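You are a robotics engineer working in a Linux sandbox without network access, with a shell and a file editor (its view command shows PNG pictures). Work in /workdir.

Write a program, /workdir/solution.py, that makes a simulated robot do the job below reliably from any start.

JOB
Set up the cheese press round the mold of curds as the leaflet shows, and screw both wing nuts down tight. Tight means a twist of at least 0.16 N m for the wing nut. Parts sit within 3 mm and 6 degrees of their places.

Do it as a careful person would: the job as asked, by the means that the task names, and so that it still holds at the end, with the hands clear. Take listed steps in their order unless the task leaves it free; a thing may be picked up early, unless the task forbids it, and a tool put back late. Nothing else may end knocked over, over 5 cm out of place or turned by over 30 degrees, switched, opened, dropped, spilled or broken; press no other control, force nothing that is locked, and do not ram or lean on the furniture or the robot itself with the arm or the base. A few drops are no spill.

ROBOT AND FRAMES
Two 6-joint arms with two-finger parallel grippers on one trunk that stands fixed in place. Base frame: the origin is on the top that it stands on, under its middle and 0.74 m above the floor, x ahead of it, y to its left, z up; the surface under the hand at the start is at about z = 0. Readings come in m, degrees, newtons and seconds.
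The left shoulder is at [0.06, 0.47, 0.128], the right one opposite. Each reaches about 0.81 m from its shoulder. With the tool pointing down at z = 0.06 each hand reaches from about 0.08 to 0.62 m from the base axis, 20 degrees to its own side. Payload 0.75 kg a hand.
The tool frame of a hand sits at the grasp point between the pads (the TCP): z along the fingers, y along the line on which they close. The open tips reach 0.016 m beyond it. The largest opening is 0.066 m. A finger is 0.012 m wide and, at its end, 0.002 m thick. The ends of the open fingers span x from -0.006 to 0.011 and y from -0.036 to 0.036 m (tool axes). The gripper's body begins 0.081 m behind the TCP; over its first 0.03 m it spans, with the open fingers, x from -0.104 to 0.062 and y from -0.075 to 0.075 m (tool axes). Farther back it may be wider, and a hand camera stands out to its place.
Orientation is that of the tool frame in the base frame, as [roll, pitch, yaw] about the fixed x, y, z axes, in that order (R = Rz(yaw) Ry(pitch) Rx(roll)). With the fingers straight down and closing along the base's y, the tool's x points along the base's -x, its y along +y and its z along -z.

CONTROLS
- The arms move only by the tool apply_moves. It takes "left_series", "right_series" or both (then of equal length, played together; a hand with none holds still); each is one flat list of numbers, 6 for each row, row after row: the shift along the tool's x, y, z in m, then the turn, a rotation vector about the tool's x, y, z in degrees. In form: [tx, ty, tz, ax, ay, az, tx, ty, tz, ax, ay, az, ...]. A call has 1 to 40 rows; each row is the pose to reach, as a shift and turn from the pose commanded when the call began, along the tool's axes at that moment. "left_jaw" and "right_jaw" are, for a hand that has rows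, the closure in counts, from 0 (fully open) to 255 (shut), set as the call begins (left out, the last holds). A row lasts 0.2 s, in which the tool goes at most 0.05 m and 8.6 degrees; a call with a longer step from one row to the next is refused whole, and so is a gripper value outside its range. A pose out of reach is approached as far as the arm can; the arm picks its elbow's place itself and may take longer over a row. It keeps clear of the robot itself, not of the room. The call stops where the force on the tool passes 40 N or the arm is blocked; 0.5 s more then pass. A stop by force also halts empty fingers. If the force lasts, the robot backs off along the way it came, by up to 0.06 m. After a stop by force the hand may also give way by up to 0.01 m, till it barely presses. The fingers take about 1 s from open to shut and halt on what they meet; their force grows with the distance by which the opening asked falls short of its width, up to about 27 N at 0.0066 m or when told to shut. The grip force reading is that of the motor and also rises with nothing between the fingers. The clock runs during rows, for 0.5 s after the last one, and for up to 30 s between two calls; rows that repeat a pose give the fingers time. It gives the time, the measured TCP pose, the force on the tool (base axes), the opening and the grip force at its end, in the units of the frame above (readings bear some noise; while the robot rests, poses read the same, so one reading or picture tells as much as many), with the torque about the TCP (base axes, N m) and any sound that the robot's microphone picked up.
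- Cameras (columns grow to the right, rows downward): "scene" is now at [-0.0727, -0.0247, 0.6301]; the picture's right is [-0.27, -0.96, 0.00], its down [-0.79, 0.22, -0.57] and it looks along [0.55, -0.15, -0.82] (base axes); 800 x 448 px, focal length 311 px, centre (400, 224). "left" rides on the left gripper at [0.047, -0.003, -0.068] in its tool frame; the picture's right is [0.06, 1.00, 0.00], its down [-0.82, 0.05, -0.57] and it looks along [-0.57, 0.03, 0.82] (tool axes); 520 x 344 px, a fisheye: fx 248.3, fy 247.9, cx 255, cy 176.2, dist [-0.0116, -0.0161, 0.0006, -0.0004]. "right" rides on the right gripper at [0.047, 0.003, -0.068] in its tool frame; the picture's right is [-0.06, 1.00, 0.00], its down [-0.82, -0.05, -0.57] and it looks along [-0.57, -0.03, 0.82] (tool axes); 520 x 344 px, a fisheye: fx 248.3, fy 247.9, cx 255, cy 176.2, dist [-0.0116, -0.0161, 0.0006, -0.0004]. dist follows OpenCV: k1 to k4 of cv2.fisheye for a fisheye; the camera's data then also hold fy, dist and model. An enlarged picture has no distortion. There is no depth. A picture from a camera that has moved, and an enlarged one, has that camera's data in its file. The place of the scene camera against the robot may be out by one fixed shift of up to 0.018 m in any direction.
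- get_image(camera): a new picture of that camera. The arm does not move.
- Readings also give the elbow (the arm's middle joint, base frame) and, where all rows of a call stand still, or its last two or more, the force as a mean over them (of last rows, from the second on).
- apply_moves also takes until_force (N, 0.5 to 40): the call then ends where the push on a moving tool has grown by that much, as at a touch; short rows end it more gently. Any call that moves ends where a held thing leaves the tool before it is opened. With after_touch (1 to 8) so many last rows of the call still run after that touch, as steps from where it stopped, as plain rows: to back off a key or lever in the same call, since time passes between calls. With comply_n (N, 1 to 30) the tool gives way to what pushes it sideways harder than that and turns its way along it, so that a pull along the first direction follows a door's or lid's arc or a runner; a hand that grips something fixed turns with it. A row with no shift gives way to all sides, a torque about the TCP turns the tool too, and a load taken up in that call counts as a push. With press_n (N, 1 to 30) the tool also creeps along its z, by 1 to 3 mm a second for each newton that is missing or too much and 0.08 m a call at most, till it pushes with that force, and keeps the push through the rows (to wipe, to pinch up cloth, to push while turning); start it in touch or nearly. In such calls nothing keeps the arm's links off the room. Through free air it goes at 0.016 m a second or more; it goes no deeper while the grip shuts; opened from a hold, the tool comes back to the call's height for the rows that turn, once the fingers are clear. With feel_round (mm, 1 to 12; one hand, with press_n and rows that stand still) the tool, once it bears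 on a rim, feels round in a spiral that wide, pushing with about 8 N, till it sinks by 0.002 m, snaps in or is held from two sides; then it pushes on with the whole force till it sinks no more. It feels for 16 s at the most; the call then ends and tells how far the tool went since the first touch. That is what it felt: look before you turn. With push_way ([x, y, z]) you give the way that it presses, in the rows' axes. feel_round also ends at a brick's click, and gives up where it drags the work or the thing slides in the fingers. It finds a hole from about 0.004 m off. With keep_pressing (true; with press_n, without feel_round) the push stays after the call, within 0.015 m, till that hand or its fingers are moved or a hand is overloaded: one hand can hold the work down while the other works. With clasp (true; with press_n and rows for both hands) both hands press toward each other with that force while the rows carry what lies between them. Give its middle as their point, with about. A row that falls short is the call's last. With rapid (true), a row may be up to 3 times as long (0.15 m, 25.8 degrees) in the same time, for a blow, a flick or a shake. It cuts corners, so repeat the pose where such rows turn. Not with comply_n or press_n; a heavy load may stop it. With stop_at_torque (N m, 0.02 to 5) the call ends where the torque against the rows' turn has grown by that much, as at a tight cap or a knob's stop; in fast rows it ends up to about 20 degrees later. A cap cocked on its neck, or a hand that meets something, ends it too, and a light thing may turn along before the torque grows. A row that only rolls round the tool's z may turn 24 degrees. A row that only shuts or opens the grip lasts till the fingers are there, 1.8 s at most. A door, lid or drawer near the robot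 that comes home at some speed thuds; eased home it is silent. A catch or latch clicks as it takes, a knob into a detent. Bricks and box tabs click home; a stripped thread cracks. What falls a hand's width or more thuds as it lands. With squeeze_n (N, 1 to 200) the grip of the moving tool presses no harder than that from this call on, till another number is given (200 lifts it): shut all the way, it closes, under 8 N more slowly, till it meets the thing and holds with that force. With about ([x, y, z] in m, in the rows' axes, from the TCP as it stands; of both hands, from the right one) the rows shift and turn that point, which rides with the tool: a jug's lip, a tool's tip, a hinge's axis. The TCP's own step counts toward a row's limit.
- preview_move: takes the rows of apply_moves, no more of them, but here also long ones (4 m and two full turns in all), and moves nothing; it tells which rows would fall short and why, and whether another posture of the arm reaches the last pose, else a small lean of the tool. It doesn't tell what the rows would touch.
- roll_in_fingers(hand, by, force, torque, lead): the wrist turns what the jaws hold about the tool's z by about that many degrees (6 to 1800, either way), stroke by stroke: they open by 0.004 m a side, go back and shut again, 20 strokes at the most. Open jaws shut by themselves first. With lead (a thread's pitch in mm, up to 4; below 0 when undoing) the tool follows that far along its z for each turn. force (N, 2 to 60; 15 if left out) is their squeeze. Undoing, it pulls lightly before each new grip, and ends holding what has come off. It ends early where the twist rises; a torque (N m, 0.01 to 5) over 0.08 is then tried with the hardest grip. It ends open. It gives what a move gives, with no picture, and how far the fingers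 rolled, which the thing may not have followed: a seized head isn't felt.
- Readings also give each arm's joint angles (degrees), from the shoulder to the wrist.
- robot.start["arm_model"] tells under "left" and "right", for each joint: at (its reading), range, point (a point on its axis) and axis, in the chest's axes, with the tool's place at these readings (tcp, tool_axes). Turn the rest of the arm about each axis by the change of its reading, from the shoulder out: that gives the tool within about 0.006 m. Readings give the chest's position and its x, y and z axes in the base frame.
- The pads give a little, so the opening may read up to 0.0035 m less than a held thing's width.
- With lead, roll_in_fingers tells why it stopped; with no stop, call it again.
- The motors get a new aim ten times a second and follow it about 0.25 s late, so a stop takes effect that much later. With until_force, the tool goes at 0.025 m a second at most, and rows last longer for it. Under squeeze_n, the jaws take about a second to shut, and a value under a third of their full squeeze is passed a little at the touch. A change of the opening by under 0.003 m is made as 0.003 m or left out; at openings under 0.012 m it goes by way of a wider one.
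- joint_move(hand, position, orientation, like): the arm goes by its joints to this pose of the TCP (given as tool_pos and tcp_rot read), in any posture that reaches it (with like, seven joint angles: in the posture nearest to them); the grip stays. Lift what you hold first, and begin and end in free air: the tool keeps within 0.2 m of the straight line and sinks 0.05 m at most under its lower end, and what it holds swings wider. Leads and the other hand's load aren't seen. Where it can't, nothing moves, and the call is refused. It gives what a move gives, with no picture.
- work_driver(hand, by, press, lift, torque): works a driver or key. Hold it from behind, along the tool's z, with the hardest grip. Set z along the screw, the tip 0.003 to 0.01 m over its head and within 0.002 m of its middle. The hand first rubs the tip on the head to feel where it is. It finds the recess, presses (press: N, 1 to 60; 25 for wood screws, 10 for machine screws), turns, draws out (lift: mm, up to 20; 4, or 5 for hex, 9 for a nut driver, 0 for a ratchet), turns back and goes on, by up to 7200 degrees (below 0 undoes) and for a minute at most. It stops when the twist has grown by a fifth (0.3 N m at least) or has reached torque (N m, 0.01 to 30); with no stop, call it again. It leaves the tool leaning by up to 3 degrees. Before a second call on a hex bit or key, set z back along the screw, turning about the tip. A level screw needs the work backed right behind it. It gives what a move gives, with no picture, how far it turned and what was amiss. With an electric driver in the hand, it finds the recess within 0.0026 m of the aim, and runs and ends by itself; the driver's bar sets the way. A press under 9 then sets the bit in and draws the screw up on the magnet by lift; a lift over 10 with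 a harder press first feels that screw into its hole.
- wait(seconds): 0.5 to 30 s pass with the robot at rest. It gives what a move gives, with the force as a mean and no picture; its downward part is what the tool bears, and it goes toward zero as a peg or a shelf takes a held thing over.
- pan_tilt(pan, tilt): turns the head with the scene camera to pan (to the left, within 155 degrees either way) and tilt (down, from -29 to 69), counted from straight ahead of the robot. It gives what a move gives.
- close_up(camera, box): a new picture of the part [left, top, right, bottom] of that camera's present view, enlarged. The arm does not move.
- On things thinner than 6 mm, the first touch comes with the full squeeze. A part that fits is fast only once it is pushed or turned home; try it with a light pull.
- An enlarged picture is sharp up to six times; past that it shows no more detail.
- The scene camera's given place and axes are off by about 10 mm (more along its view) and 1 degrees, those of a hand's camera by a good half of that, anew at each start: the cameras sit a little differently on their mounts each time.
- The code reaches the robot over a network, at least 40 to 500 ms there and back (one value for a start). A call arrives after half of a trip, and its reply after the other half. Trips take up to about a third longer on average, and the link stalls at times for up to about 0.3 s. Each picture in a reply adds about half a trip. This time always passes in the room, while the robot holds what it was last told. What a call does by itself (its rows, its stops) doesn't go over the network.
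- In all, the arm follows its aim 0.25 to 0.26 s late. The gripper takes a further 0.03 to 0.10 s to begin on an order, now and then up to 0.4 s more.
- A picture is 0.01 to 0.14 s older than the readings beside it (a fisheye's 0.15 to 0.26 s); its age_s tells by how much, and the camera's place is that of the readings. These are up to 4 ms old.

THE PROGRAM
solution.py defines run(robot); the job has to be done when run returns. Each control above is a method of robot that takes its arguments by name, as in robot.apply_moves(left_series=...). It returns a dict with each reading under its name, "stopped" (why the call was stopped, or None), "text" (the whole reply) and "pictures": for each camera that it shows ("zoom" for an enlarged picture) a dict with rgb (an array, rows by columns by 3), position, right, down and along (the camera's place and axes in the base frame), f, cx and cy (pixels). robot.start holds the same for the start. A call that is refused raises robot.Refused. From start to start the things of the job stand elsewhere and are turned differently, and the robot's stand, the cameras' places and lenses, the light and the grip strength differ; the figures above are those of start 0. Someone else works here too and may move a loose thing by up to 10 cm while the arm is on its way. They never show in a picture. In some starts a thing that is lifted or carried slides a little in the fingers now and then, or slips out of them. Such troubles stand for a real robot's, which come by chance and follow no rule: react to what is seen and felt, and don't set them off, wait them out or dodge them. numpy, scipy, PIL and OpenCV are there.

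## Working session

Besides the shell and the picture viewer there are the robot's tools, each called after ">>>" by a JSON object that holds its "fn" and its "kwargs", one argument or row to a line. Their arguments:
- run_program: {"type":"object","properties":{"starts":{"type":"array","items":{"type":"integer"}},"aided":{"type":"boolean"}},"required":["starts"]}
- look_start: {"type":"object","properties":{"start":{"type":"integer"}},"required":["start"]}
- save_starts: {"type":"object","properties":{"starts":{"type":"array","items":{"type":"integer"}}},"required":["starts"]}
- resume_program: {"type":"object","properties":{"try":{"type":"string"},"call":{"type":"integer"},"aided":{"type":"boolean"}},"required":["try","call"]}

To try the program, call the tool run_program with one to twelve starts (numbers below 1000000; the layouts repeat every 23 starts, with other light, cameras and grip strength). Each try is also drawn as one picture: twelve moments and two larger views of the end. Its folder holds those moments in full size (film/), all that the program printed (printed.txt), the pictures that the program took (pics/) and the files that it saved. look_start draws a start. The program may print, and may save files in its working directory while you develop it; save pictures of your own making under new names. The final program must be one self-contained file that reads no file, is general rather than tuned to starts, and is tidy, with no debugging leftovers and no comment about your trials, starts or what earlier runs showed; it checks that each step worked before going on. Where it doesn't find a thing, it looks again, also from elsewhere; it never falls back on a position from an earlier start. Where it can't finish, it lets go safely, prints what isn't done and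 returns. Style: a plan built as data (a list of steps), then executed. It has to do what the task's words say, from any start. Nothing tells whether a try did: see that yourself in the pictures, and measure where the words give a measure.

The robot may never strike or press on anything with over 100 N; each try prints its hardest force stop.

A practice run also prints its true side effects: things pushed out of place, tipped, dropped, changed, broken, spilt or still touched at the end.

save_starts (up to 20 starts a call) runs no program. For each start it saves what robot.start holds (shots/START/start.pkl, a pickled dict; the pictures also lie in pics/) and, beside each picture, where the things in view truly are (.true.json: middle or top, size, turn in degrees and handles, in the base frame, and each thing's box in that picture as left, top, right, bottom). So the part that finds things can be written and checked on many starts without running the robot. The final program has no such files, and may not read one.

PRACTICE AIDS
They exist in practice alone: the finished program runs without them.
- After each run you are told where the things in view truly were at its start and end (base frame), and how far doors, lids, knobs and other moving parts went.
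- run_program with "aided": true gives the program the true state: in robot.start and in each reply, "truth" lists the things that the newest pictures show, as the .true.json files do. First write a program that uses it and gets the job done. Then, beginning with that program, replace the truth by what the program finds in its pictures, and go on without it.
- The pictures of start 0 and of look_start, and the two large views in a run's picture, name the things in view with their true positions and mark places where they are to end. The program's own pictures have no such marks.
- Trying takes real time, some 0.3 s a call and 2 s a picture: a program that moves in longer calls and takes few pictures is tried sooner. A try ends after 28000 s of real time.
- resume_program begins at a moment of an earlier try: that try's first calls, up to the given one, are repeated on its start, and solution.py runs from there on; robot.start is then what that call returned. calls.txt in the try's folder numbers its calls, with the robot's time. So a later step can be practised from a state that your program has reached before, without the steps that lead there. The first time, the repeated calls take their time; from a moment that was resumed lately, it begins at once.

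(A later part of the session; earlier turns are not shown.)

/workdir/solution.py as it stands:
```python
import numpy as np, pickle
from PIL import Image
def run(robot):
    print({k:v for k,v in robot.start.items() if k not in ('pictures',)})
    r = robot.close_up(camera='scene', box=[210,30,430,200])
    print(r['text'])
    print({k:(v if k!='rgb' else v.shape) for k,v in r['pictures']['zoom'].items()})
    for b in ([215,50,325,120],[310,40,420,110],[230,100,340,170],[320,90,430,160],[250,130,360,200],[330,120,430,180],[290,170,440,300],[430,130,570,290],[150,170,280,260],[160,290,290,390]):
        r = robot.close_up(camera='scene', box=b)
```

View /workdir/pics/m0.png

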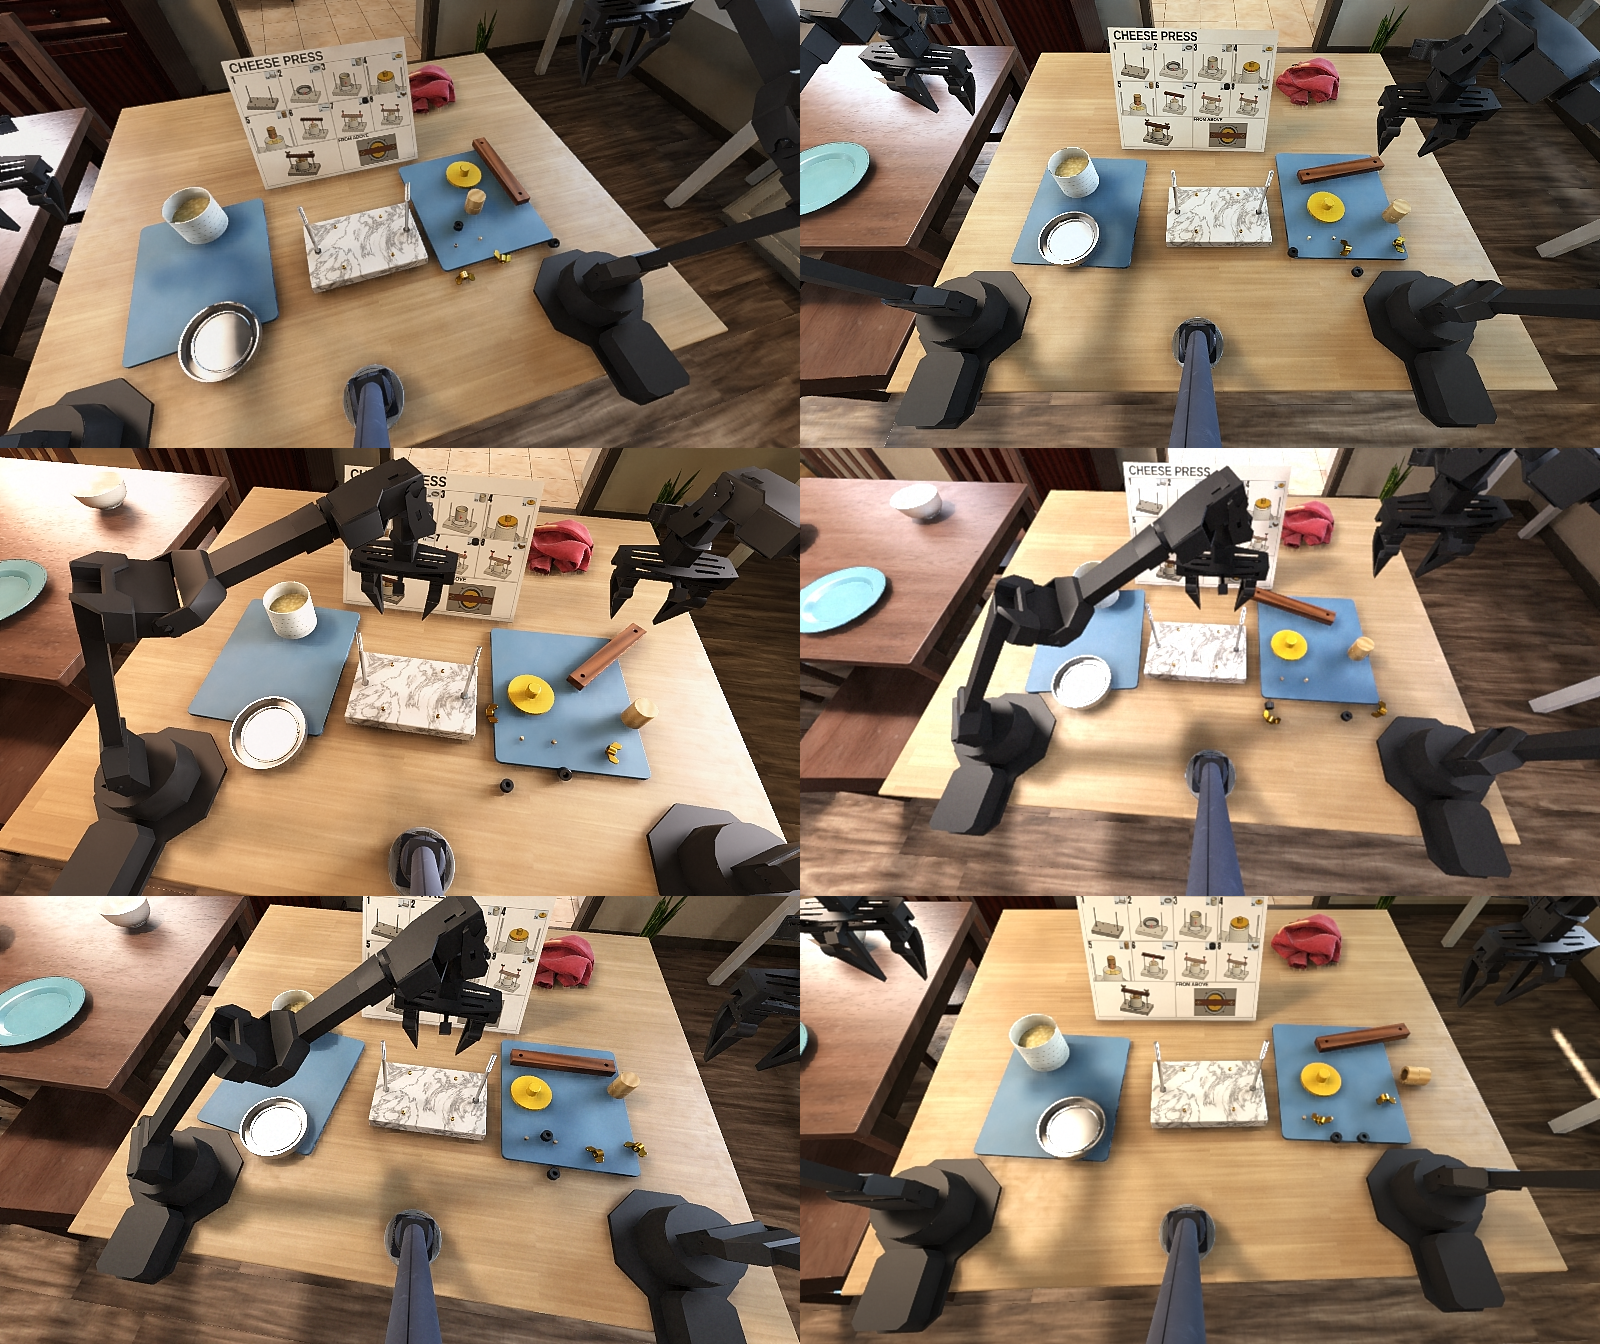

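View /workdir/pics/m6.png

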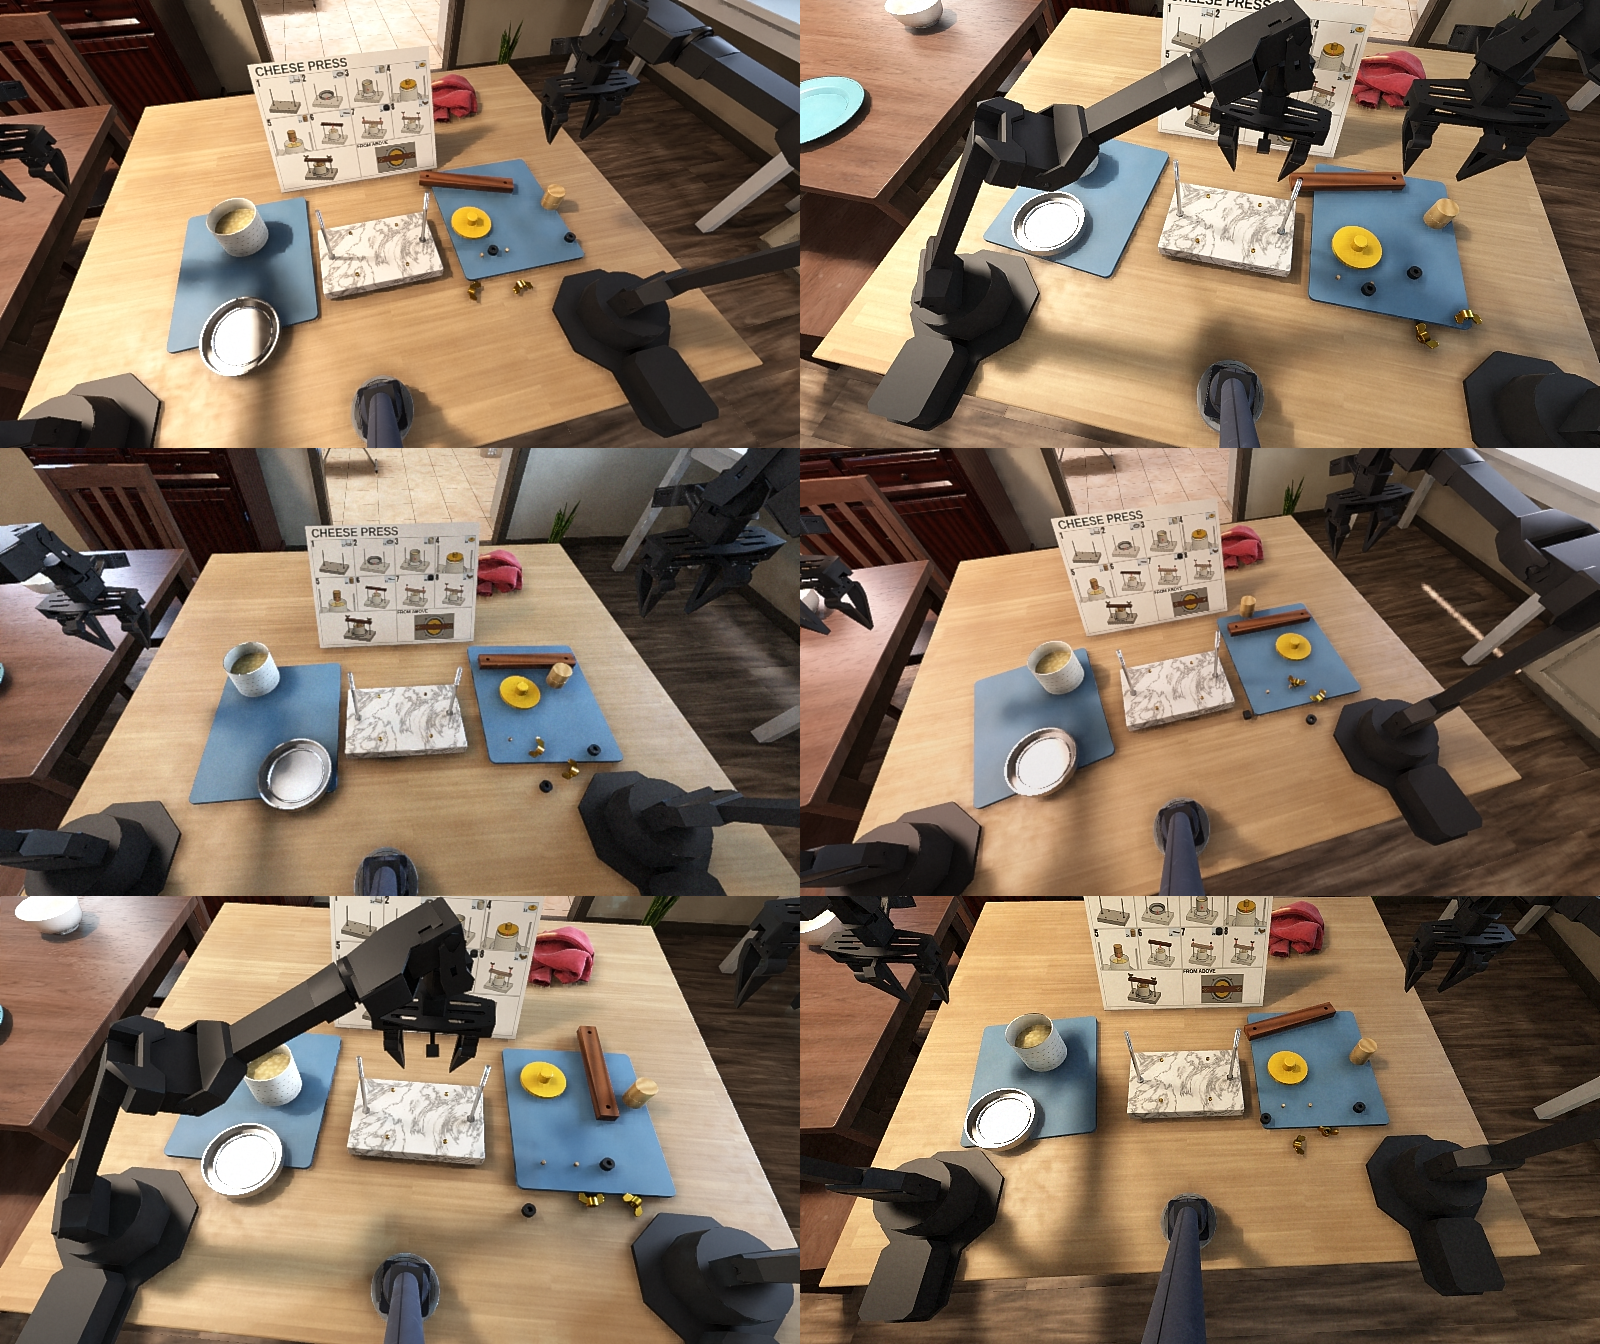

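View /workdir/pics/m12.png

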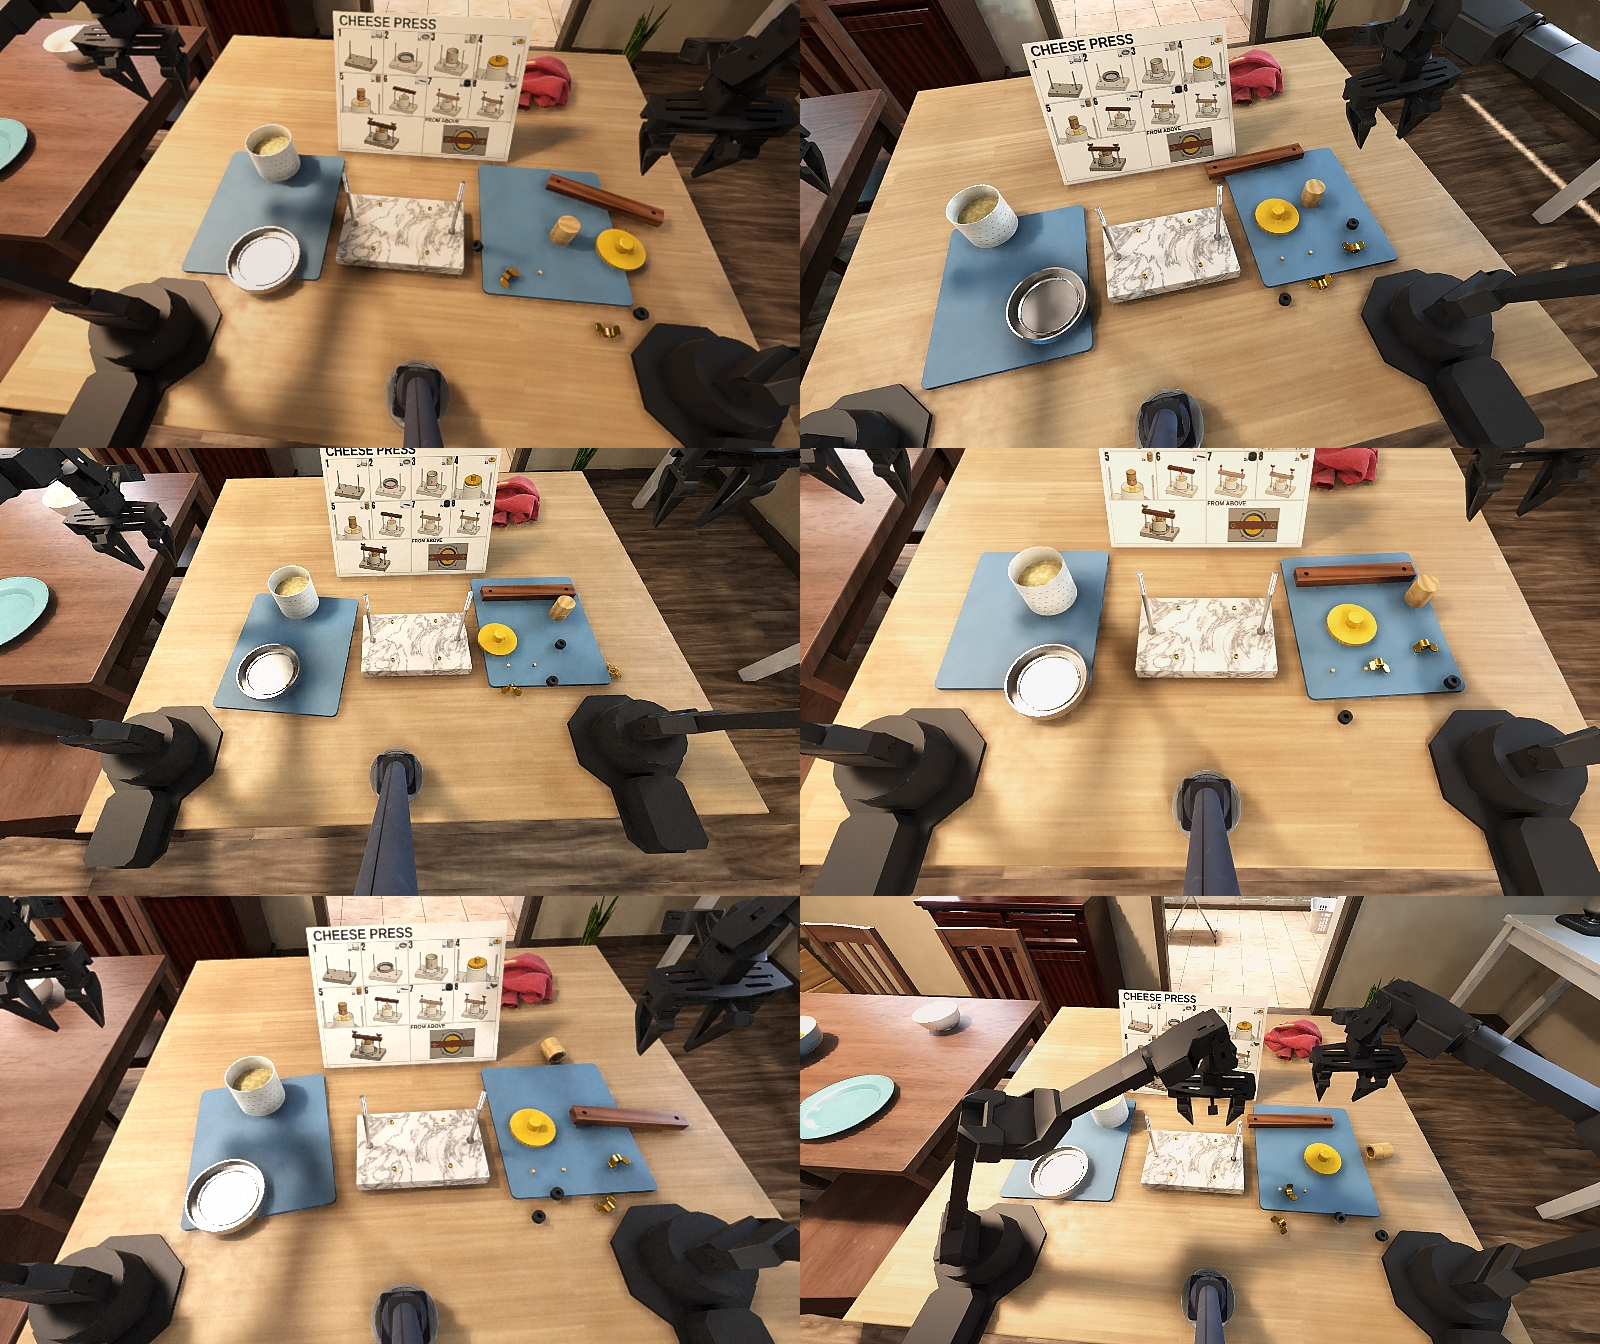

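```bash
mkdir -p /workdir/dev && cd /workdir; cat > dev/explib.py <<'EOF'
import numpy as np, pickle, time
from scipy.spatial.transform import Rotation as Rot
LOG=[]
def rpy(r): return Rot.from_euler('xyz', r, degrees=True).as_matrix()
def down(yaw=0., pitch=0., roll=0.):
    return Rot.from_euler('z',yaw,degrees=True).as_matrix() @ np.diag([-1.,1,-1]) @ Rot.from_euler('y',pitch,degrees=True).as_matrix()@ Rot.from_euler('x',roll,degrees=True).as_matrix()
class X:
    def __init__(s, robot):
        s.robot=robot; s.r=dict(robot.start); LOG.append(('start',{},robot.start))
    def call(s,name,**kw):
        t=time.time()
        r=getattr(s.robot,name)(**kw)
        LOG.append((name,kw,r))
        s.r.update({k:v for k,v in r.items() if k!='pictures'})
        return r
    def pose(s,h): return np.array(s.r[h+'_tool_pos']), rpy(s.r[h+'_tcp_rot'])
    def delta(s,h,dp,dR,n=None,step=0.04,hold=0,**kw):
        p,R=s.pose(h)
        t=R.T@np.array(dp); rv=Rot.from_matrix(R.T@dR@R).as_rotvec(degrees=True)
        n=n or int(max(1,np.ceil(np.linalg.norm(t)/step),np.ceil(np.linalg.norm(rv)/8)))
        rows=[np.r_[t,rv]*(i+1)/n for i in range(n)]+[np.r_[t,rv]]*hold
        return s.call('apply_moves',**{h+'_series':[float(v) for v in np.concatenate(rows)]},**kw)
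    def goto(s,h,p,R,it=2,pr=True,**kw):
        for i in range(it):
            p0,R0=s.pose(h)
            r=s.delta(h,np.array(p)-p0,R@R0.T,**kw)
            p1,R1=s.pose(h)
            if pr: print(h,'err',np.round((p1-p)*1e3,1),np.round(Rot.from_matrix(R1@R.T).as_rotvec(degrees=True),1),r['stopped'],s.r[h+'_ft_force'],s.r[h+'_ft_torque'],s.r['clock'])
        return r
    def save(s):
        def strip(r):
            r=dict(r)
            return r
        pickle.dump([(a,b,strip(c)) for a,b,c in LOG],open('log.pkl','wb'))
EOF
cat dev/explib.py > solution.py; cat >> solution.py <<'EOF'
def run(robot):
    x=X(robot)
    try:
        r=x.goto('right',[0.305,-0.30,0.25],down(0),it=3)
        print(r['text']); print(r.keys()); print(r['pictures'].keys())
        r=x.call('get_image',camera='right'); print(r['text']); print(r.keys())
        r=x.goto('right',[0.305,-0.05,0.26],down(0),it=3)
        x.call('get_image',camera='right')
        x.call('get_image',camera='scene')
        r=x.goto('right',[0.38,-0.05,0.26],down(0,-25),it=3)
        x.call('get_image',camera='right')
        r=x.call('close_up',camera='right',box=[130,0,390,172]); print(r['text'], {k:(v if k!='rgb' else v.shape) for k,v in r['pictures']['zoom'].items()})
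        x.call('get_image',camera='scene')
        r=x.goto('right',[0.305,-0.05,0.26],down(90),it=3)
        x.call('get_image',camera='right')
        x.call('get_image',camera='scene')
        r=x.goto('right',[0.25,-0.30,0.2],down(0),it=1)
        r=x.goto('right',[0.18,-0.24,0.07],down(0),it=3)
        x.call('get_image',camera='right')
        x.call('close_up',camera='right',box=[160,20,360,180])
        x.call('get_image',camera='scene')
        for d in ([0.001,0,0],[0.001,0,0],[0.001,0,0],[0.001,0,0],[-0.001,0,0],[-0.001,0,0],[-0.001,0,0],[-0.001,0,0],[-0.001,0,0],[-0.001,0,0],[0,0.001,0],[0,0.001,0],[0,0.001,0],[0,0.001,0],[0,-0.001,0],[0,-0.001,0],[0,-0.001,0],[0,-0.001,0],[0,-0.001,0],[0,-0.001,0]):
            x.delta('right',d,np.eye(3))
            print(d,x.r['right_tool_pos'],x.r['right_tcp_rot'],x.r['right_joint angles'],x.r['right_ft_force'])
    finally:
        x.save()
EOF
```

```text
(no output)
```

>>> {"fn": "run_program", "kwargs": {
  "starts": [0],
  "aided": true
}}

```text
start 0: the program ran to its end; ended at 38 s after 47 calls; force stops 0; side effects: none; picture: runs/003_start0/film.png
truly, at the start (base frame, m): drip pan middle [0.174, 0.251, 0.02], turned -39.0 degrees; cheese mold middle [0.464, 0.299, 0.053], turned -140.0 degrees; follower disc middle [0.444, -0.352, 0.026], turned -7.0 degrees; pusher block middle [0.336, -0.332, 0.035], turned 160.0 degrees; cross bar middle [0.433, -0.45, 0.02], turned -177.0 degrees; thrust collar middle [0.19, -0.469, 0.011], turned 99.0 degrees; thrust collar middle [0.292, -0.275, 0.017], turned -153.0 degrees; wing nut middle [0.168, -0.239, 0.009], turned -91.0 degrees; wing nut middle [0.191, -0.34, 0.009], turned 61.0 degrees; blue cutting board middle [0.349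, 0.299, 0.005], turned -87.0 degrees; blue peg board middle [0.363, -0.337, 0.009], turned -88.0 degrees
truly, at the end (base frame, m): drip pan middle [0.174, 0.251, 0.02], turned -39.0 degrees; cheese mold middle [0.464, 0.299, 0.053], turned -140.0 degrees; follower disc middle [0.444, -0.352, 0.026], turned -7.0 degrees; pusher block middle [0.336, -0.332, 0.035], turned 160.0 degrees; cross bar middle [0.433, -0.45, 0.02], turned -177.0 degrees; thrust collar middle [0.19, -0.469, 0.011], turned 99.0 degrees; thrust collar middle [0.292, -0.275, 0.017], turned -153.0 degrees; wing nut middle [0.168, -0.239, 0.009], turned -91.0 degrees; wing nut middle [0.191, -0.34, 0.009], turned 61.0 degrees; blue peg board middle [0.363, -0.337, 0.009], turned -88.0 degrees; cheese press base middle [0.305, -0.05, 0.095], turned -90.0 degrees; blue cutting board middle [0.349, 0.299, 0.005], turned -87.0 degrees
 [-1.5, -1.3, 1.6] [0.13, -0.09, 0.05] 21.9
[0.001, 0, 0] [0.1798, -0.2411, 0.0683] [-179.6, 0.1, -179.6] [62.6, -9.5, 0.0, 133.0, -0.3, 56.8, 62.3] [-0.9, -0.5, 0.6]
[0.001, 0, 0] [0.1806, -0.2416, 0.0681] [-179.5, 0.1, -179.6] [62.4, -9.4, 0.0, 133.0, -0.3, 56.8, 62.1] [-0.5, -2.4, 0.6]
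[0.001, 0, 0] [0.1812, -0.2421, 0.0679] [-179.4, 0.0, -179.6] [62.2, -9.3, 0.0, 133.0, -0.3, 56.9, 61.9] [-1.8, -2.2, -0.3]
[0.001, 0, 0] [0.1812, -0.2421, 0.068] [-179.4, 0.0, -179.6] [62.2, -9.3, 0.0, 132.9, -0.3, 56.9, 61.9] [-1.0, -3.0, 0.1]
[-0.001, 0, 0] [0.1813, -0.242, 0.068] [-179.4, 0.0, -179.6] [62.2, -9.3, 0.0, 132.9, -0.3, 56.9, 61.9] [-0.7, -1.7, 0.1]
[-0.001, 0, 0] [0.1813, -0.242, 0.068] [-179.4, 0.0, -179.6] [62.2, -9.3, 0.0, 132.9, -0.3, 56.9, 61.9] [-0.2, -2.1, 0.0]
[-0.001, 0, 0] [0.1805, -0.2416, 0.0678] [-179.4, 0.0, -179.6] [62.4, -9.3, 0.0, 132.9, -0.3, 57.0, 62.1] [1.2, 0.4, 0.3]
[-0.001, 0, 0] [0.1797, -0.2412, 0.068] [-179.4, 0.0, -179.6] [62.6, -9.3, 0.0, 132.9, -0.3, 57.0, 62.3] [0.2, 0.9, -0.5]
[-0.001, 0, 0] [0.1785, -0.2409, 0.0679] [-179.4, 0.0, -179.5] [62.8, -9.3, 0.0, 132.9, -0.3, 57.0, 62.4] [0.9, -0.3, 0.3]
[-0.001, 0, 0] [0.178, -0.2408, 0.0678] [-179.4, 0.0, -179.6] [63.0, -9.3, 0.0, 132.9, -0.3, 57.0, 62.6] [1.2, 2.2, -0.1]
[0, 0.001, 0] [0.177, -0.2399, 0.0678] [-179.3, 0.0, -179.5] [63.2, -9.3, 0.0, 132.9, -0.3, 57.0, 62.8] [0.2, 1.0, -0.1]
[0, 0.001, 0] [0.177, -0.2399, 0.0677] [-179.3, 0.0, -179.5] [63.2, -9.3, 0.0, 133.0, -0.3, 57.0, 62.8] [0.2, -1.0, 0.4]
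[0, 0.001, 0] [0.1768, -0.2398, 0.0676] [-179.3, 0.0, -179.5] [63.2, -9.3, 0.0, 132.9, -0.3, 57.0, 62.9] [-1.4, -2.5, 0.6]
[0, 0.001, 0] [0.1764, -0.2397, 0.067] [-179.2, -0.2, -179.6] [63.3, -9.1, 0.0, 132.9, -0.2, 57.0, 62.9] [-1.3, -1.8, -0.5]
[0, -0.001, 0] [0.1763, -0.2395, 0.0671] [-179.3, -0.2, -179.5] [63.3, -9.1, 0.0, 132.9, -0.1, 56.9, 62.8] [-1.4, -0.2, 0.2]
[0, -0.001, 0] [0.1764, -0.2394, 0.0671] [-179.3, -0.2, -179.5] [63.3, -9.1, 0.0, 132.9, -0.1, 56.9, 62.8] [1.0, 2.4, -0.4]
[0, -0.001, 0] [0.1765, -0.2395, 0.0671] [-179.3, -0.2, -179.5] [63.3, -9.1, 0.0, 132.9, -0.1, 56.9, 62.8] [0.7, 3.3, -0.5]
[0, -0.001, 0] [0.1767, -0.2406, 0.0665] [-179.2, -0.2, -179.5] [63.2, -9.1, 0.0, 133.0, -0.1, 56.9, 62.7] [3.1, 4.5, -0.6]
[0, -0.001, 0] [0.1772, -0.241, 0.0668] [-179.3, -0.3, -179.4] [63.0, -9.2, 0.0, 133.1, 0.0, 56.9, 62.3] [2.2, 4.5, -1.2]
[0, -0.001, 0] [0.1771, -0.2427, 0.0663] [-179.2, -0.4, -179.4] [62.8, -9.3, 0.0, 133.3, 0.0, 56.9, 62.2] [3.2, 4.5, -1.3]
```

```bash
cd /workdir; d=$(ls -d runs/* | tail -1); ls $d $d/pics; cat $d/printed.txt
```

```text
runs/003_start0:
calls.txt
film
film.png
log.pkl
pics
printed.txt
solution.py

runs/003_start0/pics:
000_left.json
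000_left.png
000_right.json
000_right.png
000_scene.json
000_scene.png
004_right.json
004_right.png
009_right.json
009_right.png
010_scene.json
010_scene.png
014_right.json
014_right.png
015_zoom.json
015_zoom.png
016_scene.json
016_scene.png
020_right.json
020_right.png
021_scene.json
021_scene.png
027_right.json
027_right.png
028_zoom.json
028_zoom.png
029_scene.json
029_scene.png
right err [-0.7 -1.1  1.6] [-0.2 -0.3  0.1] None [-0.3, 0.5, 3.1] [-0.01, 0.12, -0.01] 1.8
right err [ 0.5  0.8 -0.2] [-0.1 -0.1  0.1] None [-0.5, -0.6, 2.4] [-0.15, 0.1, 0.01] 2.6
right err [ 0.5  0.8 -0.3] [-0.1 -0.1  0.1] None [0.9, 0.1, 1.7] [-0.08, 0.04, 0.0] 3.4
clock: 3.4
left_tool_pos: [0.3954, 0.4698, 0.203]
left_tcp_rot: [179.8, -0.7, -179.9]
left_ft_force: [1.2, -0.8, 2.2]
left_ft_torque: [-0.08, 0.15, 0.0]
left_finger_gap: 0.066
left_gripper_force: 0.1
left_joint angles: [0.1, -3.8, 0.0, 99.3, -0.2, 85.3, 0.2]
left_elbow: [0.0988, 0.47, 0.4309]
right_tool_pos: [0.3055, -0.2992, 0.2497]
right_tcp_rot: [-179.9, 0.1, -179.9]
right_ft_force: [0.9, 0.1, 1.7]
right_ft_torque: [-0.08, 0.04, 0.0]
right_finger_gap: 0.066
right_gripper_force: 0.1
right_joint angles: [34.9, -11.4, 0.0, 98.4, -0.1, 93.0, 34.8]
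right_elbow: [0.059, -0.4699, 0.4341]
right joints allow a turn about the tool's z of: [140.0, -210.0]
chest position: [0.0001, 0.0001, 0.128]
chest axes: [[1.0, 0.0, 0.0], [0.0, 1.0, 0.0], [0.0, 0.0, 1.0]]
head pan, tilt: [-15.8, 55.2]
dict_keys(['stopped', 'text', 'clock', 'left_tool_pos', 'left_tcp_rot', 'left_ft_force', 'left_ft_torque', 'left_finger_gap', 'left_gripper_force', 'left_joint angles', 'left_elbow', 'right_tool_pos', 'right_tcp_rot', 'right_ft_force', 'right_ft_torque', 'right_finger_gap', 'right_gripper_force', 'right_joint angles', 'right_elbow', "right joints allow a turn about the tool's z of", 'chest position', 'chest axes', 'head pan, tilt', 'truth', 'pictures'])
dict_keys([])
taken
dict_keys(['stopped', 'text', 'taken', 'truth', 'pictures'])
right err [ 1.3 -1.6 -3.2] [-0.4  0.3 -0.1] None [-4.6, -7.0, -3.8] [0.07, -0.08, 0.03] 5.6
right err [1.5 0.4 0. ] [-0.3  0.1 -0.1] None [-5.3, -8.4, -4.0] [0.17, -0.02, 0.02] 6.5
right err [ 1.1  2.8 -8.1] [-0.6  0.3  0. ] None [4.8, 9.4, 4.0] [-0.11, 0.08, 0.02] 7.2
right err [-0.3  0.8 -2.9] [-0.1  0.7 -0.3] None [5.4, 9.5, 3.1] [-0.09, 0.11, -0.03] 8.9
right err [-0.1 -0.2  0.4] [ 0.2 -0.2  0.1] None [6.1, 9.6, 3.6] [-0.06, 0.13, -0.06] 9.7
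right err [-0.1 -1.7  0.7] [-0.2 -0.3 -0.1] None [-1.1, -2.2, -2.8] [0.13, -0.04, 0.05] 10.5
1.40 times; it has an f, cx and cy of its own {'position': array([ 0.3059, -0.0489,  0.3027]), 'right': array([0.0542, 0.9984, 0.0201]), 'down': array([ 0.4917, -0.0442,  0.8697]), 'along': array([ 0.8691, -0.0372, -0.4932]), 'f': 347.0, 'cx': 246.4, 'cy': 441.4, 'age_s': 0.196, 'rgb': (520, 520, 3)}
right err [-1.1 -1.3  9.4] [ 0.9 -0.6 -0.1] None [-5.3, -8.3, -3.8] [0.1, -0.07, -0.01] 13.8
right err [-0.5  0.1  4. ] [ 0.4 -0.2  0.2] None [-0.2, 0.9, 2.6] [-0.09, 0.04, 0.0] 14.8
right err [ 0.   0.7 -1.5] [-0.2  0.1  0.3] None [-1.9, -4.0, -1.6] [0.1, -0.1, 0.0] 15.6
right err [-0.4  0.  -2.9] [-0.1  0.5  0.3] None [2.7, 3.3, 1.6] [-0.1, 0.06, 0.02] 18.8
right err [2.  1.6 3.6] [ 0.6 -0.6 -0.6] None [1.0, 0.5, 2.5] [-0.05, 0.06, 0.02] 20.2
right err [ 0.6 -0.2 -0.8] [-0.  -0.3 -0.4] None [-0.1, 0.1, 1.9] [-0.04, 0.06, 0.0] 21.1
right err [-0.1 -1.  -1.4] [-0.4 -0.1  0.1] None [-1.5, -1.3, 1.6] [0.13, -0.09, 0.05] 21.9
[0.001, 0, 0] [0.1798, -0.2411, 0.0683] [-179.6, 0.1, -179.6] [62.6, -9.5, 0.0, 133.0, -0.3, 56.8, 62.3] [-0.9, -0.5, 0.6]
[0.001, 0, 0] [0.1806, -0.2416, 0.0681] [-179.5, 0.1, -179.6] [62.4, -9.4, 0.0, 133.0, -0.3, 56.8, 62.1] [-0.5, -2.4, 0.6]
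[0.001, 0, 0] [0.1812, -0.2421, 0.0679] [-179.4, 0.0, -179.6] [62.2, -9.3, 0.0, 133.0, -0.3, 56.9, 61.9] [-1.8, -2.2, -0.3]
[0.001, 0, 0] [0.1812, -0.2421, 0.068] [-179.4, 0.0, -179.6] [62.2, -9.3, 0.0, 132.9, -0.3, 56.9, 61.9] [-1.0, -3.0, 0.1]
[-0.001, 0, 0] [0.1813, -0.242, 0.068] [-179.4, 0.0, -179.6] [62.2, -9.3, 0.0, 132.9, -0.3, 56.9, 61.9] [-0.7, -1.7, 0.1]
[-0.001, 0, 0] [0.1813, -0.242, 0.068] [-179.4, 0.0, -179.6] [62.2, -9.3, 0.0, 132.9, -0.3, 56.9, 61.9] [-0.2, -2.1, 0.0]
[-0.001, 0, 0] [0.1805, -0.2416, 0.0678] [-179.4, 0.0, -179.6] [62.4, -9.3, 0.0, 132.9, -0.3, 57.0, 62.1] [1.2, 0.4, 0.3]
[-0.001, 0, 0] [0.1797, -0.2412, 0.068] [-179.4, 0.0, -179.6] [62.6, -9.3, 0.0, 132.9, -0.3, 57.0, 62.3] [0.2, 0.9, -0.5]
[-0.001, 0, 0] [0.1785, -0.2409, 0.0679] [-179.4, 0.0, -179.5] [62.8, -9.3, 0.0, 132.9, -0.3, 57.0, 62.4] [0.9, -0.3, 0.3]
[-0.001, 0, 0] [0.178, -0.2408, 0.0678] [-179.4, 0.0, -179.6] [63.0, -9.3, 0.0, 132.9, -0.3, 57.0, 62.6] [1.2, 2.2, -0.1]
[0, 0.001, 0] [0.177, -0.2399, 0.0678] [-179.3, 0.0, -179.5] [63.2, -9.3, 0.0, 132.9, -0.3, 57.0, 62.8] [0.2, 1.0, -0.1]
[0, 0.001, 0] [0.177, -0.2399, 0.0677] [-179.3, 0.0, -179.5] [63.2, -9.3, 0.0, 133.0, -0.3, 57.0, 62.8] [0.2, -1.0, 0.4]
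[0, 0.001, 0] [0.1768, -0.2398, 0.0676] [-179.3, 0.0, -179.5] [63.2, -9.3, 0.0, 132.9, -0.3, 57.0, 62.9] [-1.4, -2.5, 0.6]
[0, 0.001, 0] [0.1764, -0.2397, 0.067] [-179.2, -0.2, -179.6] [63.3, -9.1, 0.0, 132.9, -0.2, 57.0, 62.9] [-1.3, -1.8, -0.5]
[0, -0.001, 0] [0.1763, -0.2395, 0.0671] [-179.3, -0.2, -179.5] [63.3, -9.1, 0.0, 132.9, -0.1, 56.9, 62.8] [-1.4, -0.2, 0.2]
[0, -0.001, 0] [0.1764, -0.2394, 0.0671] [-179.3, -0.2, -179.5] [63.3, -9.1, 0.0, 132.9, -0.1, 56.9, 62.8] [1.0, 2.4, -0.4]
[0, -0.001, 0] [0.1765, -0.2395, 0.0671] [-179.3, -0.2, -179.5] [63.3, -9.1, 0.0, 132.9, -0.1, 56.9, 62.8] [0.7, 3.3, -0.5]
[0, -0.001, 0] [0.1767, -0.2406, 0.0665] [-179.2, -0.2, -179.5] [63.2, -9.1, 0.0, 133.0, -0.1, 56.9, 62.7] [3.1, 4.5, -0.6]
[0, -0.001, 0] [0.1772, -0.241, 0.0668] [-179.3, -0.3, -179.4] [63.0, -9.2, 0.0, 133.1, 0.0, 56.9, 62.3] [2.2, 4.5, -1.2]
[0, -0.001, 0] [0.1771, -0.2427, 0.0663] [-179.2, -0.4, -179.4] [62.8, -9.3, 0.0, 133.3, 0.0, 56.9, 62.2] [3.2, 4.5, -1.3]
```

```bash
cd /workdir; cat > dev/mont.py <<'EOF'
import sys
from PIL import Image, ImageDraw
def mont(files,out,cols=3,w=520,labels=None):
    ims=[Image.open(f).convert('RGB') if isinstance(f,str) else Image.fromarray(f) for f in files]
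    ims=[i.resize((w,int(i.height*w/i.width)),Image.LANCZOS) if i.width!=w else i for i in ims]
    rows=[ims[i:i+cols] for i in range(0,len(ims),cols)]
    H=sum(max(i.height for i in r) for r in rows)
    M=Image.new('RGB',(w*min(cols,len(ims)),H)); y=0;k=0
    d=ImageDraw.Draw(M)
    for r in rows:
        for j,i in enumerate(r):
            M.paste(i,(j*w,y))
            lab=labels[k] if labels else (files[k].split('/')[-1][:-4] if isinstance(files[k],str) else str(k))
            d.rectangle((j*w,y,j*w+6*len(lab)+4,y+12),fill=(0,0,0)); d.text((j*w+2,y),lab,fill=(255,255,0)); k+=1
        y+=max(i.height for i in r)
    M.save(out)
if __name__=='__main__':
    mont(sys.argv[4:],sys.argv[1],int(sys.argv[2]),int(sys.argv[3]))
EOF
d=runs/003_start0/pics; python3 dev/mont.py pics/a.png 3 520 $d/004_right.png $d/009_right.png $d/014_right.png $d/020_right.png $d/027_right.png $d/016_scene.png $d/015_zoom.png $d/028_zoom.png $d/021_scene.png; cat $d/028_zoom.json $d/027_right.json
```

```text
{"position": [0.1309, -0.2379, 0.1371], "right": [0.0565, 0.9984, -0.0064], "down": [0.8153, -0.0425, 0.5775], "along": [0.5762, -0.0379, -0.8164], "f": 510.7, "cx": 244.6, "cy": 460.6, "age_s": 0.186}{"position": [0.1309, -0.2379, 0.1371], "right": [0.0565, 0.9984, -0.0064], "down": [0.8153, -0.0425, 0.5775], "along": [0.5762, -0.0378, -0.8164], "f": 248.3, "cx": 255.0, "cy": 176.2, "fy": 247.9, "dist": [-0.0116, -0.0161, 0.0006, -0.0004], "model": "fisheye", "age_s": 0.186}
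```

View /workdir/pics/a.png

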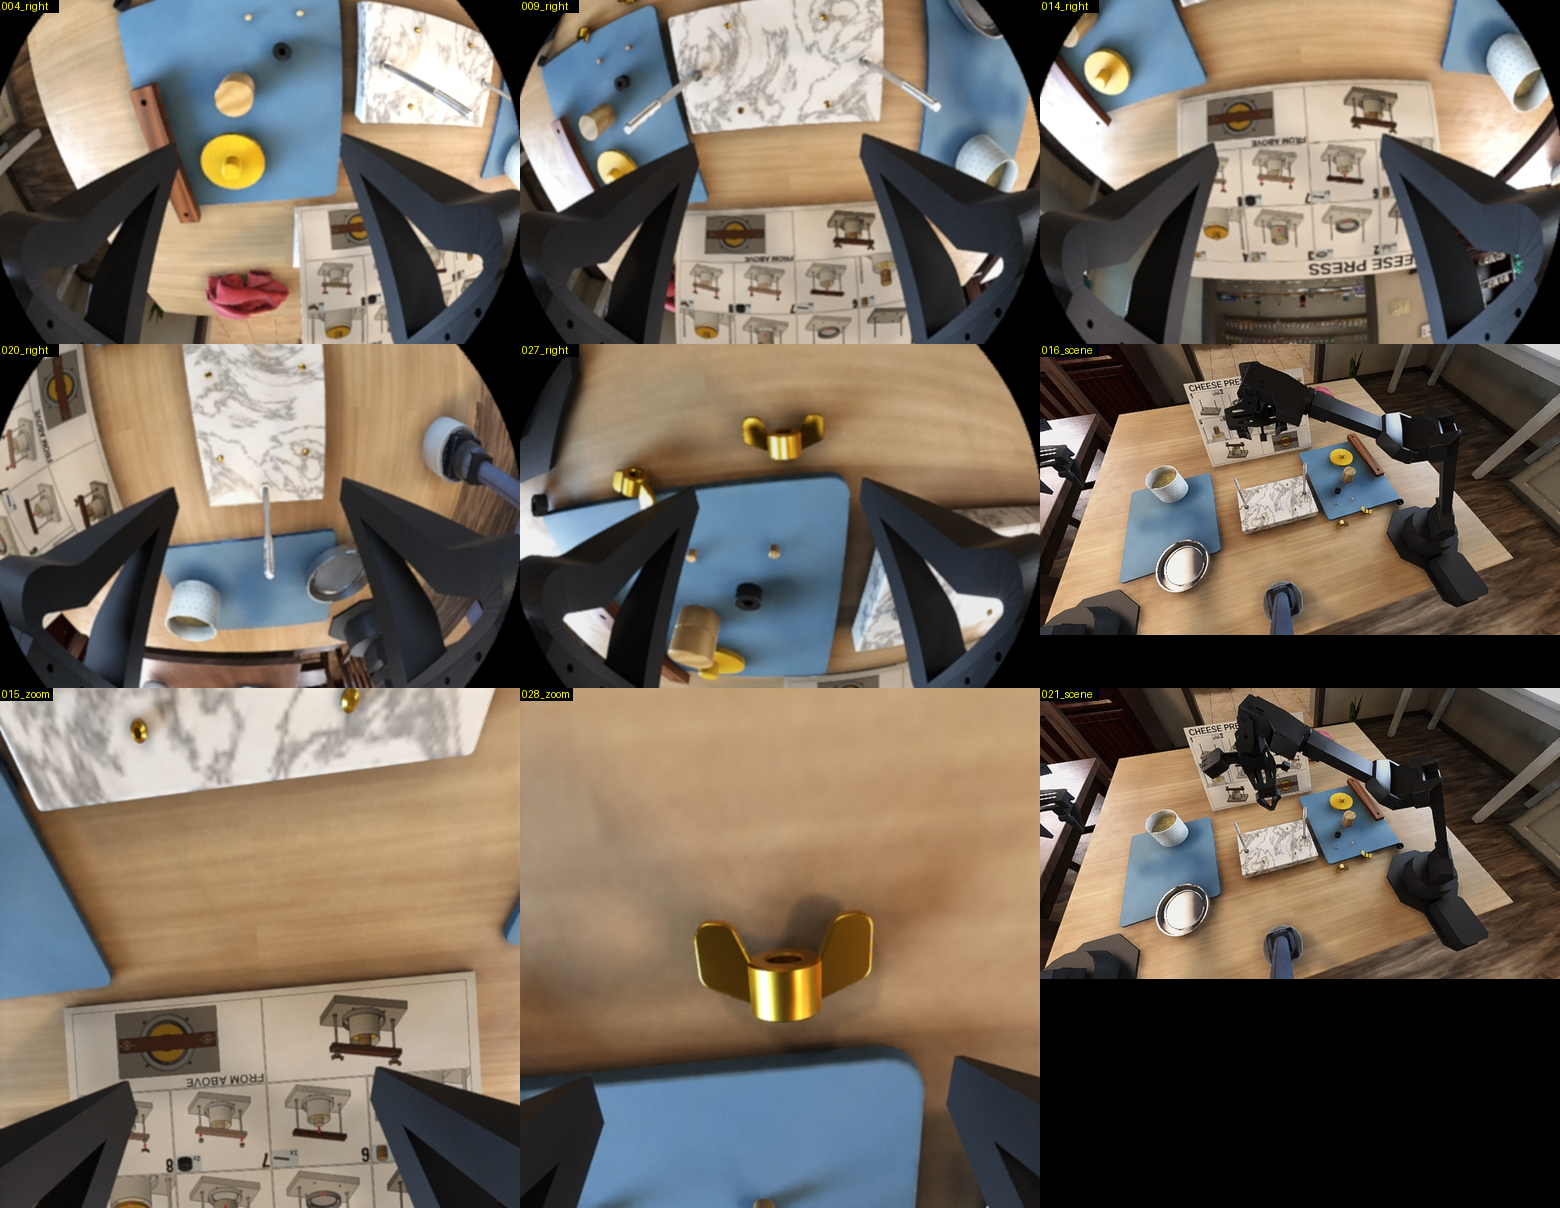

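```bash
cd /workdir; cat dev/explib.py > solution.py; cat >> solution.py <<'EOF'
def run(robot):
    x=X(robot)
    by={0:-0.05,4:0.0,2:0.05}
    tr={t['name']:t for t in robot.start['truth']}
    cy=tr['cheese press base']['centre'][1] if 'cheese press base' in tr else -0.05
    try:
        x.goto('left',[0.30,0.50,0.30],down(0),it=1,pr=False)
        x.goto('right',[0.30,-0.50,0.30],down(0),it=1,pr=False)
        x.call('pan_tilt',pan=0,tilt=55)
        r=x.call('get_image',camera='scene')
        c=r['pictures']['scene']
        def px(P):
            d=np.array(P)-c['position']; z=d@c['along']
            return c['cx']+c['f']*(d@c['right'])/z, c['cy']+c['f']*(d@c['down'])/z
        for P,w in (([0.305,cy,0.08],120),([0.305,cy+0.06,0.03],66),([0.305,cy-0.06,0.03],66),([0.62,cy,0.12],130),([0.3,cy-0.3,0.0],130),([0.3,cy+0.3,0.0],130),([0.12,cy,0.0],130)):
            u,v=px(P); h=w*448/800
            x.call('close_up',camera='scene',box=[int(u-w),int(max(0,v-h)),int(u+w),int(v+h)])
        rng=np.random.default_rng(0)
        for hand,sg,N in (('right',-1,36),('left',1,16)):
            for i in range(N):
                p=np.array([rng.uniform(0.14,0.36),cy+sg*rng.uniform(-0.1,0.33),rng.uniform(0.24,0.33)])
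                aim=np.array([0.33,cy])-p[:2]
                yaw=np.degrees(np.arctan2(aim[1],aim[0]+0.1))+rng.uniform(-35,35)
                yaw=np.clip(yaw,-90,90)
                R=down(yaw,rng.uniform(-8,30),rng.uniform(-15,15))
                x.goto(hand,p,R,it=1,pr=False,hold=1)
                x.call('get_image',camera=hand)
            x.goto(hand,[0.30,sg*0.50,0.30],down(0),it=1,pr=False)
    finally:
        x.save()
EOF
```

```text
(no output)
```

>>> {"fn": "run_program", "kwargs": {
  "starts": [0,4],
  "aided": true
}}

```text
start 0: the program ran to its end; ended at 109 s after 117 calls; force stops 0; side effects: none; picture: runs/004_start0/film.png
truly, at the start (base frame, m): drip pan middle [0.174, 0.251, 0.02], turned -39.0 degrees; cheese mold middle [0.464, 0.299, 0.053], turned -140.0 degrees; follower disc middle [0.444, -0.352, 0.026], turned -7.0 degrees; pusher block middle [0.336, -0.332, 0.035], turned 160.0 degrees; cross bar middle [0.433, -0.45, 0.02], turned -177.0 degrees; thrust collar middle [0.19, -0.469, 0.011], turned 99.0 degrees; thrust collar middle [0.292, -0.275, 0.017], turned -153.0 degrees; wing nut middle [0.168, -0.239, 0.009], turned -91.0 degrees; wing nut middle [0.191, -0.34, 0.009], turned 61.0 degrees; blue cutting board middle [0.349, 0.299, 0.005], turned -87.0 degrees; blue peg board middle [0.363, -0.337, 0.009], turned -88.0 degrees
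truly, at the end (base frame, m): drip pan middle [0.174, 0.251, 0.02], turned -39.0 degrees; cheese mold middle [0.464, 0.299, 0.053], turned -140.0 degrees; follower disc middle [0.444, -0.352, 0.026], turned -7.0 degrees; pusher block middle [0.336, -0.332, 0.035], turned 160.0 degrees; cross bar middle [0.433, -0.45, 0.02], turned -177.0 degrees; thrust collar middle [0.19, -0.469, 0.011], turned 99.0 degrees; thrust collar middle [0.292, -0.275, 0.017], turned -153.0 degrees; wing nut middle [0.168, -0.239, 0.009], turned -91.0 degrees; wing nut middle [0.191, -0.34, 0.009], turned 61.0 degrees; blue peg board middle [0.363, -0.337, 0.009], turned -88.0 degrees; blue cutting board middle [0.349, 0.299, 0.005], turned -87.0 degrees

start 4: the program ran to its end; ended at 140 s after 117 calls; force stops 0; side effects: none; picture: runs/004_start4/film.png
truly, at the start (base frame, m): drip pan middle [0.183, 0.321, 0.021], turned 6.0 degrees; cheese mold middle [0.473, 0.351, 0.053], turned 65.0 degrees; follower disc middle [0.358, -0.229, 0.026], turned 158.0 degrees; pusher block middle [0.396, -0.43, 0.035], turned 18.0 degrees; cross bar middle [0.455, -0.305, 0.02], turned -90.0 degrees; thrust collar middle [0.251, -0.257, 0.017], turned 81.0 degrees; thrust collar middle [0.17, -0.269, 0.007], turned 28.0 degrees; wing nut middle [0.223, -0.354, 0.019], turned -161.0 degrees; wing nut middle [0.249, -0.44, 0.019], turned -141.0 degrees; cheese press base middle [0.305, 0.0, 0.095], turned -90.0 degrees; blue peg board middle [0.355, -0.305, 0.009], turned -90.0 degrees; cheese press leaflet middle [0.645, 0.0, 0.133], turned -90.0 degrees; blue cutting board middle [0.32, 0.346, 0.005], turned -100.0 degrees
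truly, at the end (base frame, m): drip pan middle [0.183, 0.321, 0.021], turned 6.0 degrees; cheese mold middle [0.473, 0.351, 0.053], turned 65.0 degrees; follower disc middle [0.358, -0.229, 0.026], turned 158.0 degrees; pusher block middle [0.396, -0.43, 0.035], turned 18.0 degrees; cross bar middle [0.455, -0.305, 0.02], turned -90.0 degrees; thrust collar middle [0.251, -0.257, 0.017], turned 81.0 degrees; thrust collar middle [0.17, -0.269, 0.007], turned 28.0 degrees; wing nut middle [0.223, -0.354, 0.019], turned -161.0 degrees; wing nut middle [0.249, -0.44, 0.019], turned -141.0 degrees; blue cutting board middle [0.32, 0.346, 0.005], turned -100.0 degrees; blue peg board middle [0.355, -0.305, 0.009], turned -90.0 degrees
```

```bash
cd /workdir; ls runs; d=runs/004_start0/pics;  python3 dev/mont.py pics/a.png 6 260 $(ls $d/*right.png | head -37 | tail -36)
```

```text
002_start0
003_start0
004_start0
004_start4
```

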